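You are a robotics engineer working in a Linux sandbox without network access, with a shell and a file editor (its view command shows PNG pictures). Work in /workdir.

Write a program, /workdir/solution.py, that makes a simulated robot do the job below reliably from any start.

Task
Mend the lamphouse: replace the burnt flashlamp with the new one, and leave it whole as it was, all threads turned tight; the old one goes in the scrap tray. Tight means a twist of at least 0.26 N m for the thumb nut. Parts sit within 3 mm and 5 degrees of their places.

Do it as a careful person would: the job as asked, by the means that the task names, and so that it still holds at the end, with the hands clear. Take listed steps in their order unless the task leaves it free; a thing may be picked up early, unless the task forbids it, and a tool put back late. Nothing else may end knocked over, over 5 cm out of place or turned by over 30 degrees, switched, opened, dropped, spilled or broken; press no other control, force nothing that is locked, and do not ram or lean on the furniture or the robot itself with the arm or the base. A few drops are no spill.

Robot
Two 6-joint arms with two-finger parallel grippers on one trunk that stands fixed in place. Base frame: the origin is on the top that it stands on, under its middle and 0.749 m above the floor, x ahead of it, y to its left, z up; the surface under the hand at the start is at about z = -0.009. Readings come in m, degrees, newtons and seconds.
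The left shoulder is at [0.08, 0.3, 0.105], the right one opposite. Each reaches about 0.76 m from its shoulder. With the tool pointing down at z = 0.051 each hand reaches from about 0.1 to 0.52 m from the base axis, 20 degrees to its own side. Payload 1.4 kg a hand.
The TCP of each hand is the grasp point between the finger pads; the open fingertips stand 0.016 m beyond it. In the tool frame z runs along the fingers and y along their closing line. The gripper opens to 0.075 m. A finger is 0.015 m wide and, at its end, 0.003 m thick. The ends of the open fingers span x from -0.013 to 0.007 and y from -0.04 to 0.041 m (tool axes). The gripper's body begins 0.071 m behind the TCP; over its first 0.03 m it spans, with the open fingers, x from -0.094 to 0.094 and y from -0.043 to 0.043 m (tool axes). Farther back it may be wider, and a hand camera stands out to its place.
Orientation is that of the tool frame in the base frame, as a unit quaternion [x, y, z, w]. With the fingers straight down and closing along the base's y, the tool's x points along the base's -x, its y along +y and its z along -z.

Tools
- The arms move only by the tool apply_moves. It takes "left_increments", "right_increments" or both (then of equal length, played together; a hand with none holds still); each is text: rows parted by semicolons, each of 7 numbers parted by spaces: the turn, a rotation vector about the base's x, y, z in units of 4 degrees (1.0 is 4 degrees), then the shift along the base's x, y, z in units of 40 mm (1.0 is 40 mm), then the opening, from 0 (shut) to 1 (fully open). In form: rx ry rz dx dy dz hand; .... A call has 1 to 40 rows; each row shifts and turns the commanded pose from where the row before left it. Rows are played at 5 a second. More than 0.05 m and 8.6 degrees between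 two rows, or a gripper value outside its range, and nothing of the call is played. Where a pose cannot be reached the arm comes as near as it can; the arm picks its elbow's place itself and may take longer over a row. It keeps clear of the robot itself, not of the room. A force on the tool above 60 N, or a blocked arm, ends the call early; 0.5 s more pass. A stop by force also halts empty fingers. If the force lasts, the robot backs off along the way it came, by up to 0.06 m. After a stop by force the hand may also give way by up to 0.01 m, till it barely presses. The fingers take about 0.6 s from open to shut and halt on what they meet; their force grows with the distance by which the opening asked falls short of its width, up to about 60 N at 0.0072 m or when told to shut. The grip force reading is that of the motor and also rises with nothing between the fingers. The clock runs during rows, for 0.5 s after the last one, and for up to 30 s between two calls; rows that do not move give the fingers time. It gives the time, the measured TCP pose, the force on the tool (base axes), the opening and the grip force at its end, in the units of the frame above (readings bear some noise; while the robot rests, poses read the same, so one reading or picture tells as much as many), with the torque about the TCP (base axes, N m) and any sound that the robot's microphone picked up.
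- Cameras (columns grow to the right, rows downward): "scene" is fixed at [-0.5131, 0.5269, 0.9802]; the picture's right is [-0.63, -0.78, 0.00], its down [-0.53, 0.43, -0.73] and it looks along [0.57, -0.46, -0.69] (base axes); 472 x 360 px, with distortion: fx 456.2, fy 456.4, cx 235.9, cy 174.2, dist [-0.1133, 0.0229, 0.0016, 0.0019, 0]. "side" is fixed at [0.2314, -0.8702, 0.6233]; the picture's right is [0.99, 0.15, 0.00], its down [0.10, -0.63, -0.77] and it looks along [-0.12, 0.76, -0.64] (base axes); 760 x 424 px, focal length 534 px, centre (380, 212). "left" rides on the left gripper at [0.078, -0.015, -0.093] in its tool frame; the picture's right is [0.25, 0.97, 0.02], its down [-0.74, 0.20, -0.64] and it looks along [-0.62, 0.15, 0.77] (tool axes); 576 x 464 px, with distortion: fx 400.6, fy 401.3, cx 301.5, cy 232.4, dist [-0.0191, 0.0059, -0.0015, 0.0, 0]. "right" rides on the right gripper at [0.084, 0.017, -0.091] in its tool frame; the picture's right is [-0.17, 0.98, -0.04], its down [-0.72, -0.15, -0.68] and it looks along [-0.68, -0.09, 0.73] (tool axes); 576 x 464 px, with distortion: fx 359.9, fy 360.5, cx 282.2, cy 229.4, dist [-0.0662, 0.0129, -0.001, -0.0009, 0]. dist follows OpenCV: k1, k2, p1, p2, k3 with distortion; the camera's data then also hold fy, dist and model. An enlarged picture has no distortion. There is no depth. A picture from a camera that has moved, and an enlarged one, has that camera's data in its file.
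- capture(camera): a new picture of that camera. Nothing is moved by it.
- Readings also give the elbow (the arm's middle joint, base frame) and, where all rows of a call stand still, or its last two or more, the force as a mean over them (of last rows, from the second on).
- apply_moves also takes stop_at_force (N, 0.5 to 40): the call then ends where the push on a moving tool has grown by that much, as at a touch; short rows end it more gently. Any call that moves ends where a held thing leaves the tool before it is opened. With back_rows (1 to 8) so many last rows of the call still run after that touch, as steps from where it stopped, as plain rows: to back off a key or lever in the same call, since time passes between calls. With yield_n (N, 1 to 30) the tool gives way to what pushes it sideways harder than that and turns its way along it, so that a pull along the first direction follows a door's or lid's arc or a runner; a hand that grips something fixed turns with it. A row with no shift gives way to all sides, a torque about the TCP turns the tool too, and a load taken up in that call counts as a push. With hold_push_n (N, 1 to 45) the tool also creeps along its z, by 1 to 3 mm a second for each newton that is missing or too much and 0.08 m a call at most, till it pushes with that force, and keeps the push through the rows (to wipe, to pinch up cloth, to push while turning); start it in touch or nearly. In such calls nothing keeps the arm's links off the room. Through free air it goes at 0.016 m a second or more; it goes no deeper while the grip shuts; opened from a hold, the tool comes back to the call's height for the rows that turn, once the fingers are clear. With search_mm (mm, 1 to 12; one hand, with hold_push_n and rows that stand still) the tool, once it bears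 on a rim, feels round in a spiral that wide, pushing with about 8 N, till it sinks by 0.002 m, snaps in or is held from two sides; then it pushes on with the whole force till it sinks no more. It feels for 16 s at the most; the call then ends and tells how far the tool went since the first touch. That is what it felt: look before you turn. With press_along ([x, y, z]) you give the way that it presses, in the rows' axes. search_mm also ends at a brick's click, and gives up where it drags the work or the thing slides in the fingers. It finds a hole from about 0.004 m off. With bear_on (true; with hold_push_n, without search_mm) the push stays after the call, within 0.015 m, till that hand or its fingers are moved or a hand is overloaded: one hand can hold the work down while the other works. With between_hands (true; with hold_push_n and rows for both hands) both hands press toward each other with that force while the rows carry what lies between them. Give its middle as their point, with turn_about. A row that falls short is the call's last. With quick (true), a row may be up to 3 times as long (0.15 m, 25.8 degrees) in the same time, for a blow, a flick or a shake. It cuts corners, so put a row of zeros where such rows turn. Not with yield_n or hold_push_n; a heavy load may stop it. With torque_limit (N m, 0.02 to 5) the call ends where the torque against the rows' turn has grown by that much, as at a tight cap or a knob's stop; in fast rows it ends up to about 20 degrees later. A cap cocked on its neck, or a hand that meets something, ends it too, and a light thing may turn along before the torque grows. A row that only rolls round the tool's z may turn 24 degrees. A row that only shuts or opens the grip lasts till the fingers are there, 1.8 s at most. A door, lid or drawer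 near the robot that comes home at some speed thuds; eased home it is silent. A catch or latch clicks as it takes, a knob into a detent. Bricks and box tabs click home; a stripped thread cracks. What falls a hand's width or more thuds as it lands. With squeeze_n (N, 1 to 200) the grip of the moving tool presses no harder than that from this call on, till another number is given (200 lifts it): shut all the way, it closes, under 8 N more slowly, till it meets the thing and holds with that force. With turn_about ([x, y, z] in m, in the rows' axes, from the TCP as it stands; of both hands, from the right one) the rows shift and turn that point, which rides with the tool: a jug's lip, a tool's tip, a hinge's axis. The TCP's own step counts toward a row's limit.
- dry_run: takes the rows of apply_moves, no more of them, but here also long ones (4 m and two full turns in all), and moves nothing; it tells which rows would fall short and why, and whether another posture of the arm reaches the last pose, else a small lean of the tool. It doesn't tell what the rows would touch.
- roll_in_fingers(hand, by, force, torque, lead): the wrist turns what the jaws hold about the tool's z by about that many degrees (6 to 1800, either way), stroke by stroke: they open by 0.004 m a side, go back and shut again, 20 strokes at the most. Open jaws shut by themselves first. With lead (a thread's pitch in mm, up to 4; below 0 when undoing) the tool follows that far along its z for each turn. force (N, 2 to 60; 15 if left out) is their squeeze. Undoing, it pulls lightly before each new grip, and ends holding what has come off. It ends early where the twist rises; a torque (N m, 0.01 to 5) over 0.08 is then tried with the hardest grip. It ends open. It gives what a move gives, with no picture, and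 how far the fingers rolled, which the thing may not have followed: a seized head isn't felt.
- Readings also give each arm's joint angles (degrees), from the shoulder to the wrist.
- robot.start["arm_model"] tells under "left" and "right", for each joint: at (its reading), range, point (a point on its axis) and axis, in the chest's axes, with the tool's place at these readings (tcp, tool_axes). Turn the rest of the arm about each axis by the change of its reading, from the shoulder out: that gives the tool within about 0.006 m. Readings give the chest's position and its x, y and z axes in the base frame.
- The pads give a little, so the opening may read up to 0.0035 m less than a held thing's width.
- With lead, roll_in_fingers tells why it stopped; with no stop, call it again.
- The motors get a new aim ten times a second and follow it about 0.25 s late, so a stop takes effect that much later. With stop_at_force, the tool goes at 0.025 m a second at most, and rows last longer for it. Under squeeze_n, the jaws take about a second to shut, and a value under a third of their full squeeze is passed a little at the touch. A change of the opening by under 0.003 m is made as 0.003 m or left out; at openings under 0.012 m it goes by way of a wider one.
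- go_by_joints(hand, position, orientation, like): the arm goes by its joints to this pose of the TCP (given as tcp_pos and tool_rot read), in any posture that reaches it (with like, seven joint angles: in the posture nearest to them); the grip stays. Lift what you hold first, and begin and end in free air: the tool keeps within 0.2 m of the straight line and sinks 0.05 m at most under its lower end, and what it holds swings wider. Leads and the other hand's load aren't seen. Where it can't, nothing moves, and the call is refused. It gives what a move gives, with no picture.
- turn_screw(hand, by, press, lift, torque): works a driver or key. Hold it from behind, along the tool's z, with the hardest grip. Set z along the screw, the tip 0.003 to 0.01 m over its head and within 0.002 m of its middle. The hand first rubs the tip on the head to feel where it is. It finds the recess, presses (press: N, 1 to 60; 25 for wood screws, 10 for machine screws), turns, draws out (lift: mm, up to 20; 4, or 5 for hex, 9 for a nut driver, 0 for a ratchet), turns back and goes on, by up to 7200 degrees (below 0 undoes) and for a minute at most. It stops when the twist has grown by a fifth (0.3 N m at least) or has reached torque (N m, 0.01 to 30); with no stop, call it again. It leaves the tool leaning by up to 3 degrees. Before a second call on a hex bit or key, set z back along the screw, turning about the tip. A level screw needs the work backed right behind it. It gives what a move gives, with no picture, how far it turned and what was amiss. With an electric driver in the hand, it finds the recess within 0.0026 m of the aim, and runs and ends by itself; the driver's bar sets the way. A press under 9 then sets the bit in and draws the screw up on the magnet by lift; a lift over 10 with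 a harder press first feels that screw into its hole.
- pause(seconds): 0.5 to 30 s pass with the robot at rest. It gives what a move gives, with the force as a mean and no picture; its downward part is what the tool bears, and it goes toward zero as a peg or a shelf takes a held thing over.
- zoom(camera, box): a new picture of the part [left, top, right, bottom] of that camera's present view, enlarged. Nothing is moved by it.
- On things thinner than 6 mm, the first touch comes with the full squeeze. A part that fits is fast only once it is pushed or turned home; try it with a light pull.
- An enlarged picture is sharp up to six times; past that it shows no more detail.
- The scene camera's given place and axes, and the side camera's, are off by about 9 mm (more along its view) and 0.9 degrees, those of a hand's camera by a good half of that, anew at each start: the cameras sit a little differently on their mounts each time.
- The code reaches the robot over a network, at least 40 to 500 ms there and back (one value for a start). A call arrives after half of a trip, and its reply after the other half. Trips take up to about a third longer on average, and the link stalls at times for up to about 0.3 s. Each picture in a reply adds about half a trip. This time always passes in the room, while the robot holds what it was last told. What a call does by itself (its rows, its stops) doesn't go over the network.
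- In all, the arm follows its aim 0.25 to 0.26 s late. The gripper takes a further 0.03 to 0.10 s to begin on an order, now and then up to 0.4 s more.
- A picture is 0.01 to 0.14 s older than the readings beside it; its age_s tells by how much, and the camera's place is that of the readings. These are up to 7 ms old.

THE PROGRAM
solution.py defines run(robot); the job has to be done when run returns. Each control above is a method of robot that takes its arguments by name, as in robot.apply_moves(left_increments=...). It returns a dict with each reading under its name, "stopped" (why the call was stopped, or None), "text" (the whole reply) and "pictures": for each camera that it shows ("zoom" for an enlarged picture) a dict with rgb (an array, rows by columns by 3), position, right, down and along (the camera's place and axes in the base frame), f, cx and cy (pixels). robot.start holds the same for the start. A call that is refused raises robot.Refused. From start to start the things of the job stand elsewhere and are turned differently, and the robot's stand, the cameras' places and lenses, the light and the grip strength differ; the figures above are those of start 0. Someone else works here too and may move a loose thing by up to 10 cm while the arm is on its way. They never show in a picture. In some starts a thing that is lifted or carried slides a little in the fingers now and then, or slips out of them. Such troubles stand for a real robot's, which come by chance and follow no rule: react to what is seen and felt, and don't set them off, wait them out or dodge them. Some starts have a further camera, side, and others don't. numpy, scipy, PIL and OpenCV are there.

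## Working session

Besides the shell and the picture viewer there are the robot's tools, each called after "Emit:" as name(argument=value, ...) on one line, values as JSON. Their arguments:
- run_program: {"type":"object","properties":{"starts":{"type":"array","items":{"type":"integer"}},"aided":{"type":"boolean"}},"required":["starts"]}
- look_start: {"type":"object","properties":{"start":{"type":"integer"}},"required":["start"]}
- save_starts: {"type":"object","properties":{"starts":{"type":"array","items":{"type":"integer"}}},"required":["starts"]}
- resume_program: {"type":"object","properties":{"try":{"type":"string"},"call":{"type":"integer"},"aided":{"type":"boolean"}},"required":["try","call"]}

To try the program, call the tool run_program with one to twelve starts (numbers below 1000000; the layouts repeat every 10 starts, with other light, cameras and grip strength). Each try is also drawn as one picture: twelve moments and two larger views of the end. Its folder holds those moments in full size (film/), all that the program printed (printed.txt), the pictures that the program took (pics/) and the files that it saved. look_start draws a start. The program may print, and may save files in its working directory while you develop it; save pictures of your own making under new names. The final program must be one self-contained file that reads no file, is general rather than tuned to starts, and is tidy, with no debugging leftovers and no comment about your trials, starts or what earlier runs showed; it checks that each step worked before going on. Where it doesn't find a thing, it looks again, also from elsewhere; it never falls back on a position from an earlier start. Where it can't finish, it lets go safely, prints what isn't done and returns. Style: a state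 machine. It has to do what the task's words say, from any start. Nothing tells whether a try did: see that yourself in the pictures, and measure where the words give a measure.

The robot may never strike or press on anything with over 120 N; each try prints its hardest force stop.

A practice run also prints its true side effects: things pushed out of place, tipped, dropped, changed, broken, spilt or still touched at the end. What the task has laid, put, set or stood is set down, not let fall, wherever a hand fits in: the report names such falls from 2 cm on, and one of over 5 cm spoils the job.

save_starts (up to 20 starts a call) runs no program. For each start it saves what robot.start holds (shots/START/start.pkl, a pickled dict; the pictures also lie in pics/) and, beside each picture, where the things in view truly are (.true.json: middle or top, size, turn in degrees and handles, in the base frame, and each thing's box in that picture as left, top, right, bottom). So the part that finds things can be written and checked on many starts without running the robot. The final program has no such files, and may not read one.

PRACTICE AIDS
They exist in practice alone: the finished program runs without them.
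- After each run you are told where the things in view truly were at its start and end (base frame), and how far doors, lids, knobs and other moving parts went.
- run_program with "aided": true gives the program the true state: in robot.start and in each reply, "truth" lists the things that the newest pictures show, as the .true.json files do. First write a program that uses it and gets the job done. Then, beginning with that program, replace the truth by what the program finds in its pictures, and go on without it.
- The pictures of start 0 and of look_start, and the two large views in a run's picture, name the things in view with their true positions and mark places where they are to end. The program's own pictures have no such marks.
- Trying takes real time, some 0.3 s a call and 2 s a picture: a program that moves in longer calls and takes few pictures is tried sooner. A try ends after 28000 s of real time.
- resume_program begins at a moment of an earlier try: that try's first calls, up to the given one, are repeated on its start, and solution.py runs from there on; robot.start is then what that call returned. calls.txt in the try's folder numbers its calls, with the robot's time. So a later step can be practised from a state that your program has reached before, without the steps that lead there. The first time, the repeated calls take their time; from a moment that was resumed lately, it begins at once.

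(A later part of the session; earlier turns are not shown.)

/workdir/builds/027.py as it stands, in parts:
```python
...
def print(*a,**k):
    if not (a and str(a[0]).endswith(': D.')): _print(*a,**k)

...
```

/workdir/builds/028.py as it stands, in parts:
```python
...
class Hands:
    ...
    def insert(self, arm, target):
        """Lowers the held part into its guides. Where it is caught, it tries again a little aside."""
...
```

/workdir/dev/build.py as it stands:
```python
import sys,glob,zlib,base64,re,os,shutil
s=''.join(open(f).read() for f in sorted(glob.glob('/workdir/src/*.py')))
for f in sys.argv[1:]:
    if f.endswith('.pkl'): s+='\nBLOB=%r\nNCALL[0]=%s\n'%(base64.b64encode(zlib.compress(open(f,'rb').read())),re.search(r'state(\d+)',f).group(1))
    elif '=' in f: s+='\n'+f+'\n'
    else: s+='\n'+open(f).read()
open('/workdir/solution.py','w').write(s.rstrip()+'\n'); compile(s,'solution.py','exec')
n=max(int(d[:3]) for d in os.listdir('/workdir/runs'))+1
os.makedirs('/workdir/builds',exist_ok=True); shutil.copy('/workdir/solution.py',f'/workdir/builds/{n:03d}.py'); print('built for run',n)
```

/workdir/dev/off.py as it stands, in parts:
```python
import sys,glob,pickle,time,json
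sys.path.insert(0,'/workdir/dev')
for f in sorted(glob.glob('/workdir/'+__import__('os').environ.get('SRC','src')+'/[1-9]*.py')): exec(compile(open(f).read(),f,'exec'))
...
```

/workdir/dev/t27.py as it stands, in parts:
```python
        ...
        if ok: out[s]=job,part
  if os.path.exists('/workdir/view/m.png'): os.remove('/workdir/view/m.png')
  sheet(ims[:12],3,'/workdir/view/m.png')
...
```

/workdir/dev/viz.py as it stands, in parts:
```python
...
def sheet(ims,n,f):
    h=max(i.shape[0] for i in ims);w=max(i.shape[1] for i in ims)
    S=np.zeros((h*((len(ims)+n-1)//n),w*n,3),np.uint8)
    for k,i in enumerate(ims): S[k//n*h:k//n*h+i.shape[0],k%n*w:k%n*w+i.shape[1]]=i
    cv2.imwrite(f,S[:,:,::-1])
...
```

```bash
cd /workdir && cat > dev/raw.py <<'E'
# python3 dev/raw.py run ncols scale picno... (numbers of the files in pics/)
import sys,glob,cv2,os
sys.path.insert(0,'/workdir/dev')
from viz import sheet
k=float(sys.argv[3]); ims=[]
for n in sys.argv[4:]:
    im=cv2.resize(cv2.imread(glob.glob(f'/workdir/runs/{sys.argv[1]}/pics/{int(n):03d}_*.png')[0])[:,:,::-1],(int(576*k),int(464*k)),interpolation=cv2.INTER_AREA).copy(); cv2.putText(im,n,(3,14),0,.5,(255,0,0)); ims.append(im)
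if os.path.exists('/workdir/view/m.png'): os.remove('/workdir/view/m.png')
sheet(ims,int(sys.argv[2]),'/workdir/view/m.png')
E
python3 dev/raw.py 028_start92 4 0.55 873 900 913 921 927 931 935 941; awk '$2>1480 {printf "%s:%s%s ", $1, int($2), substr($4,1,1)}' runs/028_start91/calls.txt | cut -c1-2200; ls runs/028_start91/pics | grep png | sort -n | tail -16 | tr '\n' ' '
```

```text
874:1480a 875:1482a 876:1483a 877:1485a 878:1486a 879:1487a 880:1489a 881:1490a 882:1492a 883:1493a 884:1496a 885:1496c 886:1498a 887:1500a 888:1501a 889:1502a 890:1504a 891:1505a 892:1507a 893:1508a 894:1510a 895:1511a 896:1512a 897:1514a 898:1515a 899:1517a 900:1518c 901:1520a 902:1521a 903:1523a 904:1524a 905:1526a 906:1527a 907:1529a 908:1530a 909:1531a 910:1533a 911:1534a 912:1536a 913:1537a 914:1540a 915:1540c 916:1542a 917:1544a 918:1545a 919:1546a 920:1548a 921:1549a 922:1551a 923:1552a 924:1554a 925:1555a 926:1556a 927:1558a 928:1560a 929:1561c 930:1562a 931:1564a 932:1565a 933:1567a 934:1568a 935:1568c 936:1570a 937:1571c 938:1573a 939:1573c 940:1575a 941:1576c 942:1578a 943:1579c 944:1581a 945:1581c 946:1584a 947:1584c 948:1586a 949:1587c 950:1589a 951:1591a 952:1593a 953:1593c 954:1594d 955:1597a 956:1599g 957:1599c 958:1601a 959:1602c 960:1604a 961:1604c 962:1606a 963:1608a 964:1609a 965:1610c 966:1611a 967:1612c 968:1614a 969:1614c 970:1616a 971:1616c 972:1618a 973:1619c 974:1621a 975:1621c 976:1623a 977:1624c 978:1626a 979:1628a 980:1630a 981:1630d 982:1633a 983:1634g 984:1634c 985:1636a 986:1637c 987:1639a 988:1640c 989:1641a 990:1643a 991:1644a 992:1646a 993:1646c 994:1649a 995:1649c 996:1651a 997:1652c 998:1653a 999:1654c 1000:1656a 1001:1658a 1002:1660a 1003:1660c 1004:1662d 1005:1667a 1006:1668g 1007:1669d 1008:1678a 1009:1680a 1010:1681g 1011:1682c 1012:1683c 1013:1684d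 1014:1688a 1015:1689g 1016:1689c 1017:1690c 1018:1692d 1019:1698a 1020:1699g 1021:1699c 1022:1700c 1023:1702d 1024:1709a 1025:1710g 1026:1711c 1027:1713a 1028:1714a 1029:1716a 1030:1717a 1031:1718a 1032:1720a 1033:1721a 1034:1722a 1035:1724a 1036:1725a 1037:1726a 1038:1728a 1039:1729a 1040:1731a 1041:1732a 1042:1733a 1043:1735a 1044:1736a 1045:1737a 1046:1738g 1047:1740d 1048:1749a 1049:1751a 1050:1752g 
1039_left.png 1047_left.png 1049_left.png 1051_left.png 1056_left.png 1058_left.png 1060_left.png 1062_left.png 1066_left.png 1074_right.png 1075_right.png 1079_right.png 1080_right.png 1084_right.png 1085_right.png 1089_right.png 
```

View /workdir/view/m.png

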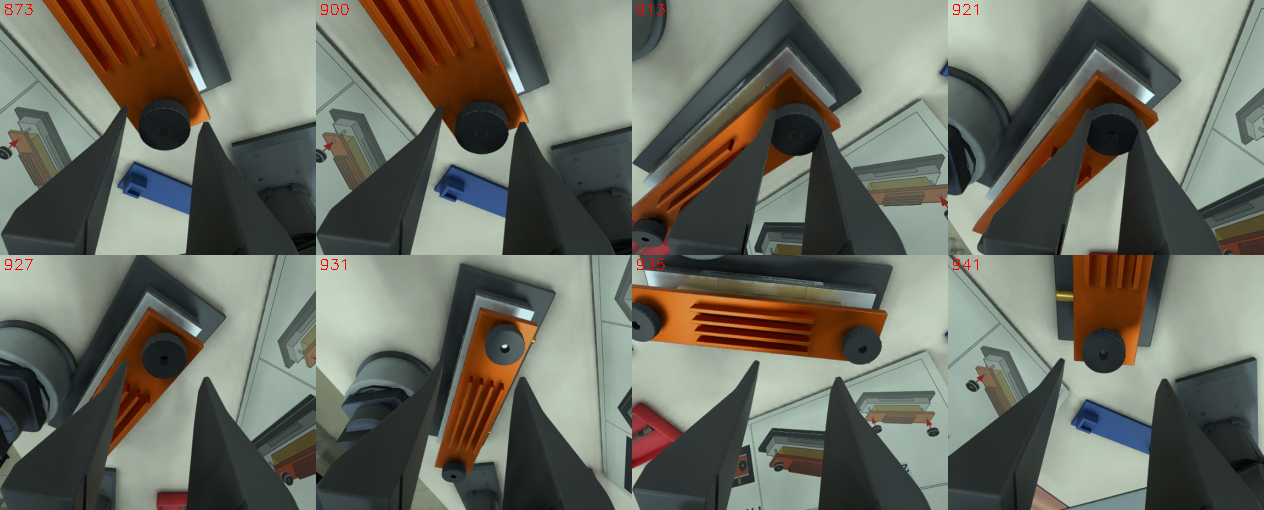

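```bash
cd /workdir
cat > solution.py <<'E'
def run(robot):
    print(robot.start["text"][:1500])
    for rows in ("0 0 0 0 0 0 0.6; 0 0 0 0 0 0 0.6", "0 0 0 0 0 0.2 0.6; 0 0 0 0 0 0.2 0.6; 0 0 0 0 0 0.2 0.6"):
        print(robot.dry_run(right_increments=rows)["text"][:500])
        r = robot.apply_moves(right_increments=rows)
        print({k: v for k, v in r.items() if k.startswith("right ") or k in ("stopped", "right_tcp_pos", "right_joint angles")})
E
```

```text
(no output)
```

Emit:
resume_program(try="028_start91", call=1027)

```text
start 91: the program ran to its end; ended at 1717 s after 4 calls; force stops 0; side effects: none; picture: runs/029_start91/film.png
truly, at the start (base frame, m): lamphouse body middle [0.182, 0.236, 0.028], turned -112.0 degrees; new flashlamp middle [0.244, 0.429, 0.009], turned 28.0 degrees; clamp plate middle [0.182, 0.236, 0.056], turned -112.0 degrees; thumb nut middle [0.211, 0.309, 0.063], turned -112.0 degrees; thumb nut middle [0.152, 0.163, 0.064], turned 12.0 degrees; scrap top [0.163, -0.085, -0.006], turned -101.0 degrees; leaflet middle [0.378, 0.164, 0.123], turned -102.0 degrees; lamp cradle middle [0.244, 0.428, 0.0], turned -152.0 degrees; leaflet middle [0.584, 0.177, 0.123], turned 78.0 degrees; white tray middle [0.669, -0.435, 0.004], turned 78.0 degrees; scrap tray middle [0.163, -0.085, 0.004], turned -101.0 degrees; grating case middle [0.742, -0.183, 0.004], turned 161.0 degrees; white flat box left front ear middle [0.69, -0.039, -0.008], turned to -0.0 degrees (shut 90.0, open 0.0); white flat box inner wall middle [0.778, -0.117, -0.008], turned to 0.0 degrees (shut 90.0, open 0.0)
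truly, at the end (base frame, m): lamphouse body middle [0.181, 0.237, 0.028], turned -113.0 degrees; new flashlamp middle [0.181, 0.237, 0.035], turned 67.0 degrees; reflector hood middle [0.181, 0.237, 0.035], turned -113.0 degrees; clamp plate middle [0.181, 0.237, 0.056], turned -113.0 degrees; thumb nut middle [0.212, 0.309, 0.062], turned -103.0 degrees; thumb nut middle [0.149, 0.165, 0.063], turned 74.0 degrees; burnt flashlamp middle [0.163, -0.086, 0.0], turned 79.0 degrees; lamp cradle middle [0.21, 0.41, 0.0], turned -152.0 degrees; leaflet middle [0.378, 0.164, 0.123], turned -102.0 degrees; scrap tray middle [0.163, -0.085, 0.004], turned -101.0 degrees; leaflet middle [0.584, 0.177, 0.123], turned 78.0 degrees
truly, parts that move: white flat box left front ear turns from 90 (shut) to 0 (open) degrees: -0 at the start, -0 to -0 on the way, -0 at the end; white flat box inner wall turns from 90 (shut) to 0 (open) degrees: 0 at the start, 0 to 0 on the way, 0 at the end; white flat box left lid wing turns from 90 (shut) to 0 (open) degrees: 0 at the start, 0 to 0 on the way, 0 at the end
time_s: 1713.2
left_tcp_pos: [0.154, 0.4633, 0.1632]
left_tool_rot: [-0.501, 0.866, 0.006, -0.004]
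left_force: [0.0, -1.5, 0.3]
left_ft_torque: [0.02, 0.03, 0.03]
left_finger_gap: 0.0406
left_grasp_force: 0.1
left_joint angles: [-59.6, -8.1, 0.0, 103.4, 84.7, 90.8, 0.6]
left_elbow: [0.051, 0.285, 0.3659]
right_tcp_pos: [0.1363, 0.1838, 0.1107]
right_tool_rot: [0.996, -0.024, -0.019, -0.078]
right_force: [-0.1, -1.9, -0.9]
right_ft_torque: [-0.01, 0.0, -0.06]
right_finger_gap: 0.04
right_grasp_force: 0.1
right_joint angles: [85.3, 44.1, 0.0, 47.0, 80.0, 87.4, -91.7]
right_elbow: [0.077, -0.097, 0.2951]
right hand out of reach, approached as far as the arm can: row 2 (row 2: the arm would meet the other arm; short by 0.009 m and 3.0 degrees)
right joints allow a turn about the tool's z of: [0.0, -20.0]
chest position: [-0.0, -0.0, 0.105]
chest axes: [[1.0, 0.0, 0.0], [0.0, 1.0, 0.0], [0.0, 0.0, 1.0]]
every row is in reach
{'stopped': None, 'right_tcp_pos': [0.1362, 0.1843, 0.111], 'right_joint angles': [85.3, 44.6, 0.0, 46.0, 80.7, 87.3, -91.7], "right joints allow a turn about the tool's z of": [0.0, -20.0]}
right hand would fall short: row 1, 2, 3 (row 1: the arm would meet the other arm; short by 0.008 m and 0.0 degrees; no clear posture reaches the last pose from here; it does with the tool turned by [15.0, -1.0, -1.0] degrees about the base axes)
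{'stopped': None, 'right_tcp_pos': [0.1362, 0.1843, 0.111], 'right_joint angles': [85.3, 44.6, 0.0, 46.0, 80.7, 87.3, -91.7], 'right hand out of reach, approached as far as the arm can': 'row 1 (row 1: the arm would meet the other arm; short by 0.008 m and 0.0 degrees)', "right joints allow a turn about the tool's z of": [0.0, -20.0]}
```

```bash
cd /workdir && python3 dev/build.py && ls src && wc -l src/*
```

```text
built for run 30
10_geometry.py
20_solids.py
25_shapes.py
30_vision.py
40_belief.py
50_arm.py
55_view.py
60_room.py
70_eyes.py
80_hands.py
85_spanner.py
90_job.py
   124 src/10_geometry.py
   137 src/20_solids.py
   157 src/25_shapes.py
   174 src/30_vision.py
   219 src/40_belief.py
   257 src/50_arm.py
    91 src/55_view.py
   193 src/60_room.py
   236 src/70_eyes.py
   399 src/80_hands.py
   198 src/85_spanner.py
   178 src/90_job.py
  2363 total
```

```bash
cd /workdir && cat src/85_spanner.py
```

```text
# ----------------------------------------------------------------------------- turning a nut

# Twists in N m. TIGHT lies well over the 0.26 that are asked for, as the joints' friction blurs the readings.
SNUG = 0.18
TIGHT = 0.42
ANGLES = np.arange(0, 360, 5) * DEG


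def best_stroke(costs, enough):
    """The worth, beginning and end of a long and easy stroke, given the cost of each of the ANGLES."""
    strokes = [(0, 0, 0)]
    for most in (1.0, 1.5, 2.2, 3.0, 4.5, 6.5, 9.0):
        for run, in ndimage.find_objects(ndimage.label(np.tile(costs, 2) < most)[0]):
            low, high = run.start * ANGLES[1], (run.stop - 1) * ANGLES[1]
            strokes.append((min(high - low, enough) / (2 + most), low, high))
    return max(strokes, key=lambda stroke: (round(stroke[0], 6), stroke[2] - stroke[1]))


class Spanner:
    """A hand at a nut that sits on its stud. It turns the nut in strokes; angles grow as it is undone.

    A lamphouse that would turn along is held by a helper, or else pressed down with ballast newtons."""

    def __init__(self, hands, nut, lean=0):
        self.hands, self.room, self.nut = hands, hands.room, nut
        self.hold = hands.holds(nut, [lean])[1][0]
        self.costs = {arm: hands.strain(arm, nut, self.hold, nut.pose() @ spin(EZ, ANGLES), self.room.body)
                      for arm in self.room.arms}
        self.arm = self.low = self.high = self.angle = self.helper = None
        self.idle, self.ballast = [np.array([0.04, 0.11])], 0

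    def alone(self):
        """Gives the work to the hand with the best stroke."""
        strokes = [(*best_stroke(self.costs[arm], 210 * DEG), arm) for arm in self.room.arms]
        _, self.low, self.high, self.arm = max(strokes, key=lambda stroke: stroke[0])
        if self.high - self.low < 24 * DEG:
            raise Trouble(f"no hand can turn the {self.nut.name}")
        return self

    def braced(self, other_nut):
        """Has one hand keep the lamphouse from turning, by the other nut, if there is a stroke beside it."""
        gap, tools, strokes = self.nut.opening() + 0.012, self.tool(ANGLES), []
        helpers = {Spanner(self.hands, other_nut, lean): 0.03 * abs(lean) for lean in (0, -20, 20)}
        for arm, mate in (self.room.arms, self.room.arms[::-1]):
            mine, radii = arm.bulk(arm.solve(np.stack([tools, raised(tools, 0.04)])), gap)
            for helper, toll in helpers.items():
                for k in np.flatnonzero(np.isfinite(helper.costs[mate]))[::2]:
                    theirs, sizes = mate.bulk(mate.solve(helper.tool(ANGLES[k])), gap)
                    apart = (cdist(mine.reshape(-1, 3), theirs) - sizes).min(1).reshape(mine.shape[:3]) - radii
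                    crowding = 9 * ramp(apart.min((0, 2)), 0.06, 0.01) ** 2
                    costs = self.costs[arm] + helper.costs[mate][k] + toll + crowding
                    strokes.append((*best_stroke(costs, 60 * DEG), arm, helper, ANGLES[k]))
        _, self.low, self.high, self.arm, helper, angle = max(strokes, key=lambda stroke: stroke[0], default=[0] * 6)
        if self.high - self.low < 24 * DEG:
            self.ballast = 15
            return self.alone()
        helper.arm = self.room.other(self.arm)
        self.hands.eyes.acquaint(self.arm)
        helper.reach(angle)
        self.helper, self.room.bracing = helper, helper.arm
        return self

    def tool(self, angle):
        return self.nut.pose() @ spin(EZ, angle) @ inv(self.hold)

    def aims(self, end, step):
        angles = np.linspace(self.angle, end, int(abs(end - self.angle) / step) + 2)
        self.angle = end
        return self.arm.trace(self.tool(angles)) + self.arm.sag

    def height(self):
        """How far the nut stands above the clamp plate."""
        return (inv(self.room.body.pose()) @ self.nut.pose())[2, 3] / self.nut.scale() - NUT_Z

    def count(self, angle):
        """Believes that the nut has followed its thread for this angle."""
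        self.nut.base = raised(self.nut.base, np.clip(PITCH * angle / TURN, -self.height(), THREAD - self.height()))
        self.nut.doubt((0, 0, 0.3 * abs(angle) / TURN), 0)

    def reach(self, angle):
        self.hands.use(self.arm)
        self.hands.straddle(self.arm, self.nut, lambda: self.tool(angle))
        self.angle = angle
        self.hands.clasp(self.arm, self.nut)

    def regrip(self, angle):
        """Opens the fingers, turns back to an angle and shuts them again."""
        arm = self.arm
        arm.play([arm.q + arm.sag], self.nut.opening())
        if arm.adrift:
            arm.reaim()
        arm.play(self.aims(angle, 22 * DEG), quick=True)
        if not self.hands.eyes.look(arm, self.nut) and not self.hands.eyes.look(arm, self.nut):
            raise Trouble(f"the {self.nut.name} isn't seen on its stud")
        arm.settle(self.tool(angle), within=1.2 * MM, tries=2)
        self.hands.clasp(arm, self.nut)

    def wind_up(self, sense):
        """Sees to a grip from which the hand can turn that way, and tells how far it can."""
        start, end = (self.low, self.high)[::sense]
        if self.angle is None:
            self.reach(start)
        elif sense * (end - self.angle) < 4 * DEG or self.arm.adrift or not self.hands.holding(self.arm, self.nut):
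            self.regrip(start)
        return abs(end - self.angle)

    def turn(self, by, push=0.0, **options):
        """Turns the nut while pressing it down with that force. Tells whether the turn was stopped."""
        start, aims = self.angle, self.aims(self.angle + by, 21 * DEG)
        aims = aims + self.arm.lead_for(-push * EZ, q=aims)
        stopped = self.arm.play(np.vstack([aims[1:], aims[-1]]), quick=True, **options)
        if stopped:
            middle = (self.low + self.high) / 2
            self.angle = middle + rotvec(self.arm.pose() @ inv(self.tool(middle)))[2]
        self.count(self.angle - start)
        return stopped

    def check_stand(self, before):
        """Looks whether the lamphouse has stood the twist."""
        self.hands.eyes.look(self.arm, self.room.body)
        if abs(offset(before, self.room.body.pose())[5]) > (8 if self.helper else 2) * DEG:
            self.room.slippery = True
            raise Trouble(f"the lamphouse turns along with the {self.nut.name}")

    def loosen(self):
        self.wind_up(1)
        before = self.room.body.pose()
        for step in (8 * DEG, 12 * DEG, 20 * DEG):
            self.turn(min(self.wind_up(1), step), self.ballast)
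            self.check_stand(before)

    def undo(self):
        """Turns the nut off its thread, and ends holding it above the stud."""
        arm, nut, pull = self.arm, self.nut, 7
        for _ in range(int(14 * TURN / (self.high - self.low))):
            self.turn(self.wind_up(1))
            if self.height() > THREAD - 0.0004 and self.hands.holding(arm, nut):
                on_stud, pull = arm.pose(), min(pull + 1.5 * (self.high - self.low) / TURN, 15)
                if self.hands.draw_up(arm, 0.004, pull):
                    nut.base = raised(nut.base, (arm.pose() - on_stud)[2, 3])
                    self.hands.adopt(arm, nut, spin(EZ, self.angle), self.hold)
                    nut.haunts = [(self.room.body, nut.seat)]
                    self.hands.draw_up(arm, nut.entry + 0.002, pull + 3)
                    self.hands.check_hold(arm)
                    return
        raise Trouble(f"the {nut.name} doesn't come off")

    def torques(self):
        """The twist against tightening, as it is read and as the wrist's lag tells it."""
        return np.array([self.arm.twist, (Arm.STIFFNESS * (self.arm.q - self.arm.aim) * self.arm.axes[:, 2])[5]])

    def twist(self):
        """The twist beyond that of a nut that runs freely."""
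        return np.mean(self.torques() - np.median(self.idle, 0))

    def run_down(self, height):
        """Runs the nut down its thread till it stands that high above the clamp plate, or meets resistance."""
        for _ in range(int(11 * TURN / (self.high - self.low))):
            stroke = self.wind_up(-1)
            by = np.clip((self.height() - height) / PITCH * TURN, 2 * DEG, stroke)
            if self.turn(-by, push=2, torque_limit=0.2) or self.height() < height + 0.0001:
                return

    def draw_to(self, wanted):
        """Turns the nut on in small steps till the twist is as wanted, or nearly so where things slip.

        Tells how far that was, and the twist."""
        twists, turned, before = [SNUG], 0, None
        while len(twists) < 100 and (np.array(twists) > 0.28).sum() < 30:
            bearing_down = max(twists[-2:]) > 0.1
            step = min(self.wind_up(-1), (5 if bearing_down else 12) * DEG)
            before = before if bearing_down and before is not None else self.room.body.pose()
            self.turn(-step, self.ballast * bearing_down)
            twists, turned = twists + [self.twist()], turned + step
            if twists[-1] > 0.14:
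                self.check_stand(before)
            elif not bearing_down:
                self.idle.append(self.torques())
            enough = min(wanted, 0.36) if self.ballast or (np.array(twists) > 0.28).sum() > 12 else wanted
            if len(twists) > 2 and twists[-1] > enough and twists[-2] > enough - 0.1:
                return turned, twists[-1]
        raise Trouble(f"the {self.nut.name} doesn't get tight")

    def let_go(self):
        """Takes the hands off, and tells how high the nut is seen to stand."""
        eyes = self.hands.eyes
        self.hands.release(self.arm, self.nut)
        self.nut.doubt((0, 0, 0.5), 0)
        seen = eyes.look(self.arm, self.nut)
        if self.helper:
            self.room.rest(self.arm)
            self.room.bracing = None
            self.helper.let_go()
        if not (seen or eyes.inspect(self.arm, self.nut)):
            raise Trouble(f"the {self.nut.name} isn't seen on its stud")
        return self.height()
```

```bash
cd /workdir && cat src/90_job.py
```

```text
# ----------------------------------------------------------------------------- the job

class Job:
    """The state machine. A state does one step, checks it and names the next state."""

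    TRIES = 5
    STATES = [
        ("find the things", lambda job, room: job.survey()),
        ("loosen the first thumb nut", lambda job, room: job.loosen(room.nuts[0])),
        ("loosen the second thumb nut", lambda job, room: job.loosen(room.nuts[1])),
        ("take off the second thumb nut", lambda job, room: job.take_off(room.nuts[1])),
        ("take off the first thumb nut", lambda job, room: job.take_off(room.nuts[0])),
        ("lift off the clamp plate", lambda job, room: job.lift_off(room.plate)),
        ("lift off the reflector hood", lambda job, room: job.lift_off(room.hood)),
        ("lay the burnt flashlamp in the scrap tray", lambda job, room: job.scrap()),
        ("fit the new flashlamp", lambda job, room: job.fit(room.new_lamp)),
        ("fit the reflector hood", lambda job, room: job.fit(room.hood)),
        ("fit the clamp plate", lambda job, room: job.fit(room.plate)),
        ("screw on the first thumb nut", lambda job, room: job.screw_on(room.nuts[0])),
        ("screw on the second thumb nut", lambda job, room: job.screw_on(room.nuts[1])),
        ("draw the second thumb nut snug", lambda job, room: job.tighten(room.nuts[1], SNUG)),
        ("tighten the first thumb nut", lambda job, room: job.tighten(room.nuts[0], TIGHT)),
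        ("tighten the second thumb nut", lambda job, room: job.tighten(room.nuts[1], TIGHT)),
        ("try both thumb nuts again", lambda job, room: job.try_nuts()),
        ("look the work over", lambda job, room: job.look_over()),
        ("take the hands away", lambda job, room: job.withdraw()),
    ]

    def __init__(self, robot):
        self.robot, self.room = robot, Room(robot)
        self.eyes = Eyes(self.room)
        self.hands = Hands(self.room, self.eyes)
        self.state, self.failures, self.twists = 0, 0, {}

    def survey(self):
        room = self.room
        for part in (room.old_lamp, room.hood, room.plate):
            part.put(room.body, part.seat, IN_SEAT)
        for nut in room.nuts:
            nut.put(room.body, raised(nut.seat, 0.0004 - THREAD), spread((0.1, 0.1, 0.8), 0.2))
        room.new_lamp.put(room.cradle, pose(CRADLE_Z * EZ), spread((1.5, 0.7, 0.3), (0.2, 0.2, 0.8)))
        self.eyes.survey()
        for part in (room.plate, room.hood):
            self.hands.book(part)

    def spanner(self, nut):
        """A hand for twisting a nut hard; the other one helps if the lamphouse has proved to slide."""
        spanner, (first, second) = Spanner(self.hands, nut), self.room.nuts
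        return spanner.braced(second if nut is first else first) if self.room.slippery else spanner.alone()

    def loosen(self, nut):
        spanner = self.spanner(nut)
        spanner.loosen()
        spanner.let_go()

    def take_off(self, nut):
        if nut.parent is self.room.body:
            Spanner(self.hands, nut).alone().undo()
        self.lift_off(nut)

    def lift_off(self, part):
        if part.parent is not self.room.belief:
            self.hands.bring(part, self.room.belief, *self.hands.parking(part))

    def scrap(self):
        if self.room.old_lamp.parent is not self.room.tray:
            along, askew, end = combinations([-0.008, 0, 0.008], np.arange(-20, 21, 10) * DEG, [0, np.pi])
            self.hands.bring(self.room.old_lamp, self.room.tray, flat(np.outer(along, EX) + TRAY_Z * EZ, askew + end),
                             40 * np.abs(along) + np.abs(askew))

    def seated(self, part):
        """Whether a part is believed to lie in its place, which for a nut is anywhere on its thread."""
        if part.parent is not self.room.body:
            return False
        miss = np.abs(offset(self.room.body.spot(part.seat @ part.turns), part.pose())).min(0)
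        if part in self.room.nuts:
            return (miss < spread((2, 2, 7.5), (5, 5, 180))).all()
        return (miss < spread(2.9, (180 if part is self.room.new_lamp else 4, 2.3, 3))).all()

    def fit(self, part):
        if not self.seated(part):
            self.hands.bring(part, self.room.body, part.seat @ part.turns)
        if not self.seated(part):
            raise Trouble(f"the {part.name} doesn't sit right")

    def screw_on(self, nut):
        """Leaves a nut a little short of the clamp plate, which one tight nut would tip over the hood's end."""
        self.fit(nut)
        spanner = Spanner(self.hands, nut).alone()
        spanner.run_down(0.0013)
        if spanner.height() > 0.003:
            spanner.undo()
            raise Trouble(f"the {nut.name} doesn't take the thread")
        spanner.let_go()

    def tighten(self, nut, twist):
        """Tells how far the nut had to be turned."""
        spanner = self.spanner(nut)
        turned, self.twists[nut] = spanner.draw_to(twist)
        if spanner.let_go() > 0.002:
            raise Trouble(f"the {nut.name} doesn't bear on the clamp plate")
        return turned

    def try_nuts(self):
        """Goes from nut to nut till they give no more, since tightening the one can ease the other."""
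        for count, nut in enumerate(3 * self.room.nuts):
            if self.tighten(nut, TIGHT) < 28 * DEG and count:
                return
        raise Trouble("the thumb nuts keep giving")

    def look_over(self):
        for part in (self.room.old_lamp, self.room.plate):
            self.hands.refind(self.eyes.nearest_arm(part.pose()[:3, 3]), part)
        for part in (self.room.plate, *self.room.nuts):
            if not self.seated(part):
                raise Trouble(f"the {part.name} doesn't sit right")

    def withdraw(self):
        for arm in self.room.arms:
            self.room.rest(arm)

    def raise_hands(self):
        """Takes the hands up. After a second failure, it has them set aside what they hold."""
        self.room.bracing = None
        for arm in self.room.arms:
            if arm.held and not self.hands.holding(arm, arm.held):
                self.hands.seek(arm)
            else:
                self.hands.back_off(arm)
            if arm.held and self.failures > 1:
                self.hands.set_aside(arm)

    def empty_hands(self):
        for arm in self.room.arms:
            if arm.held:
                self.hands.abandon(arm)

    def recover(self):
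        """Gets the hands clear, and finds again what has got lost."""
        self.raise_hands()
        for thing in self.room.things:
            if thing.parent is None and thing.mark:
                self.eyes.find(thing)

    def attempt(self, name, action):
        """Tells whether an action went well."""
        try:
            action()
            return True
        except (Trouble, self.robot.Refused) as trouble:
            print(f"While trying to {name}: {trouble}.")
            self.hands.mishaps.append((self.room.working, self.room.working.q))
            return False

    def step(self):
        name, action = self.STATES[self.state]
        ready = not self.failures or self.attempt("get ready again", self.recover)
        if ready and self.attempt(name, lambda: action(self, self.room)):
            self.state, self.failures = self.state + 1, 0
        else:
            self.failures += 1

    def give_up(self):
        for action in (self.raise_hands, self.empty_hands, self.withdraw):
            any(self.attempt("let go safely", action) for _ in range(2))
        print("Not done: " + "; ".join(name for name, _ in self.STATES[self.state:-1]) + ".")

    def run(self):
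        while self.state < len(self.STATES) and self.failures < self.TRIES:
            self.step()
        if self.failures:
            self.give_up()
        else:
            print("The lamphouse is mended. The thumb nuts took {:.2f} and {:.2f} N m.".format(*self.twists.values()))


def run(robot):
    Job(robot).run()
```

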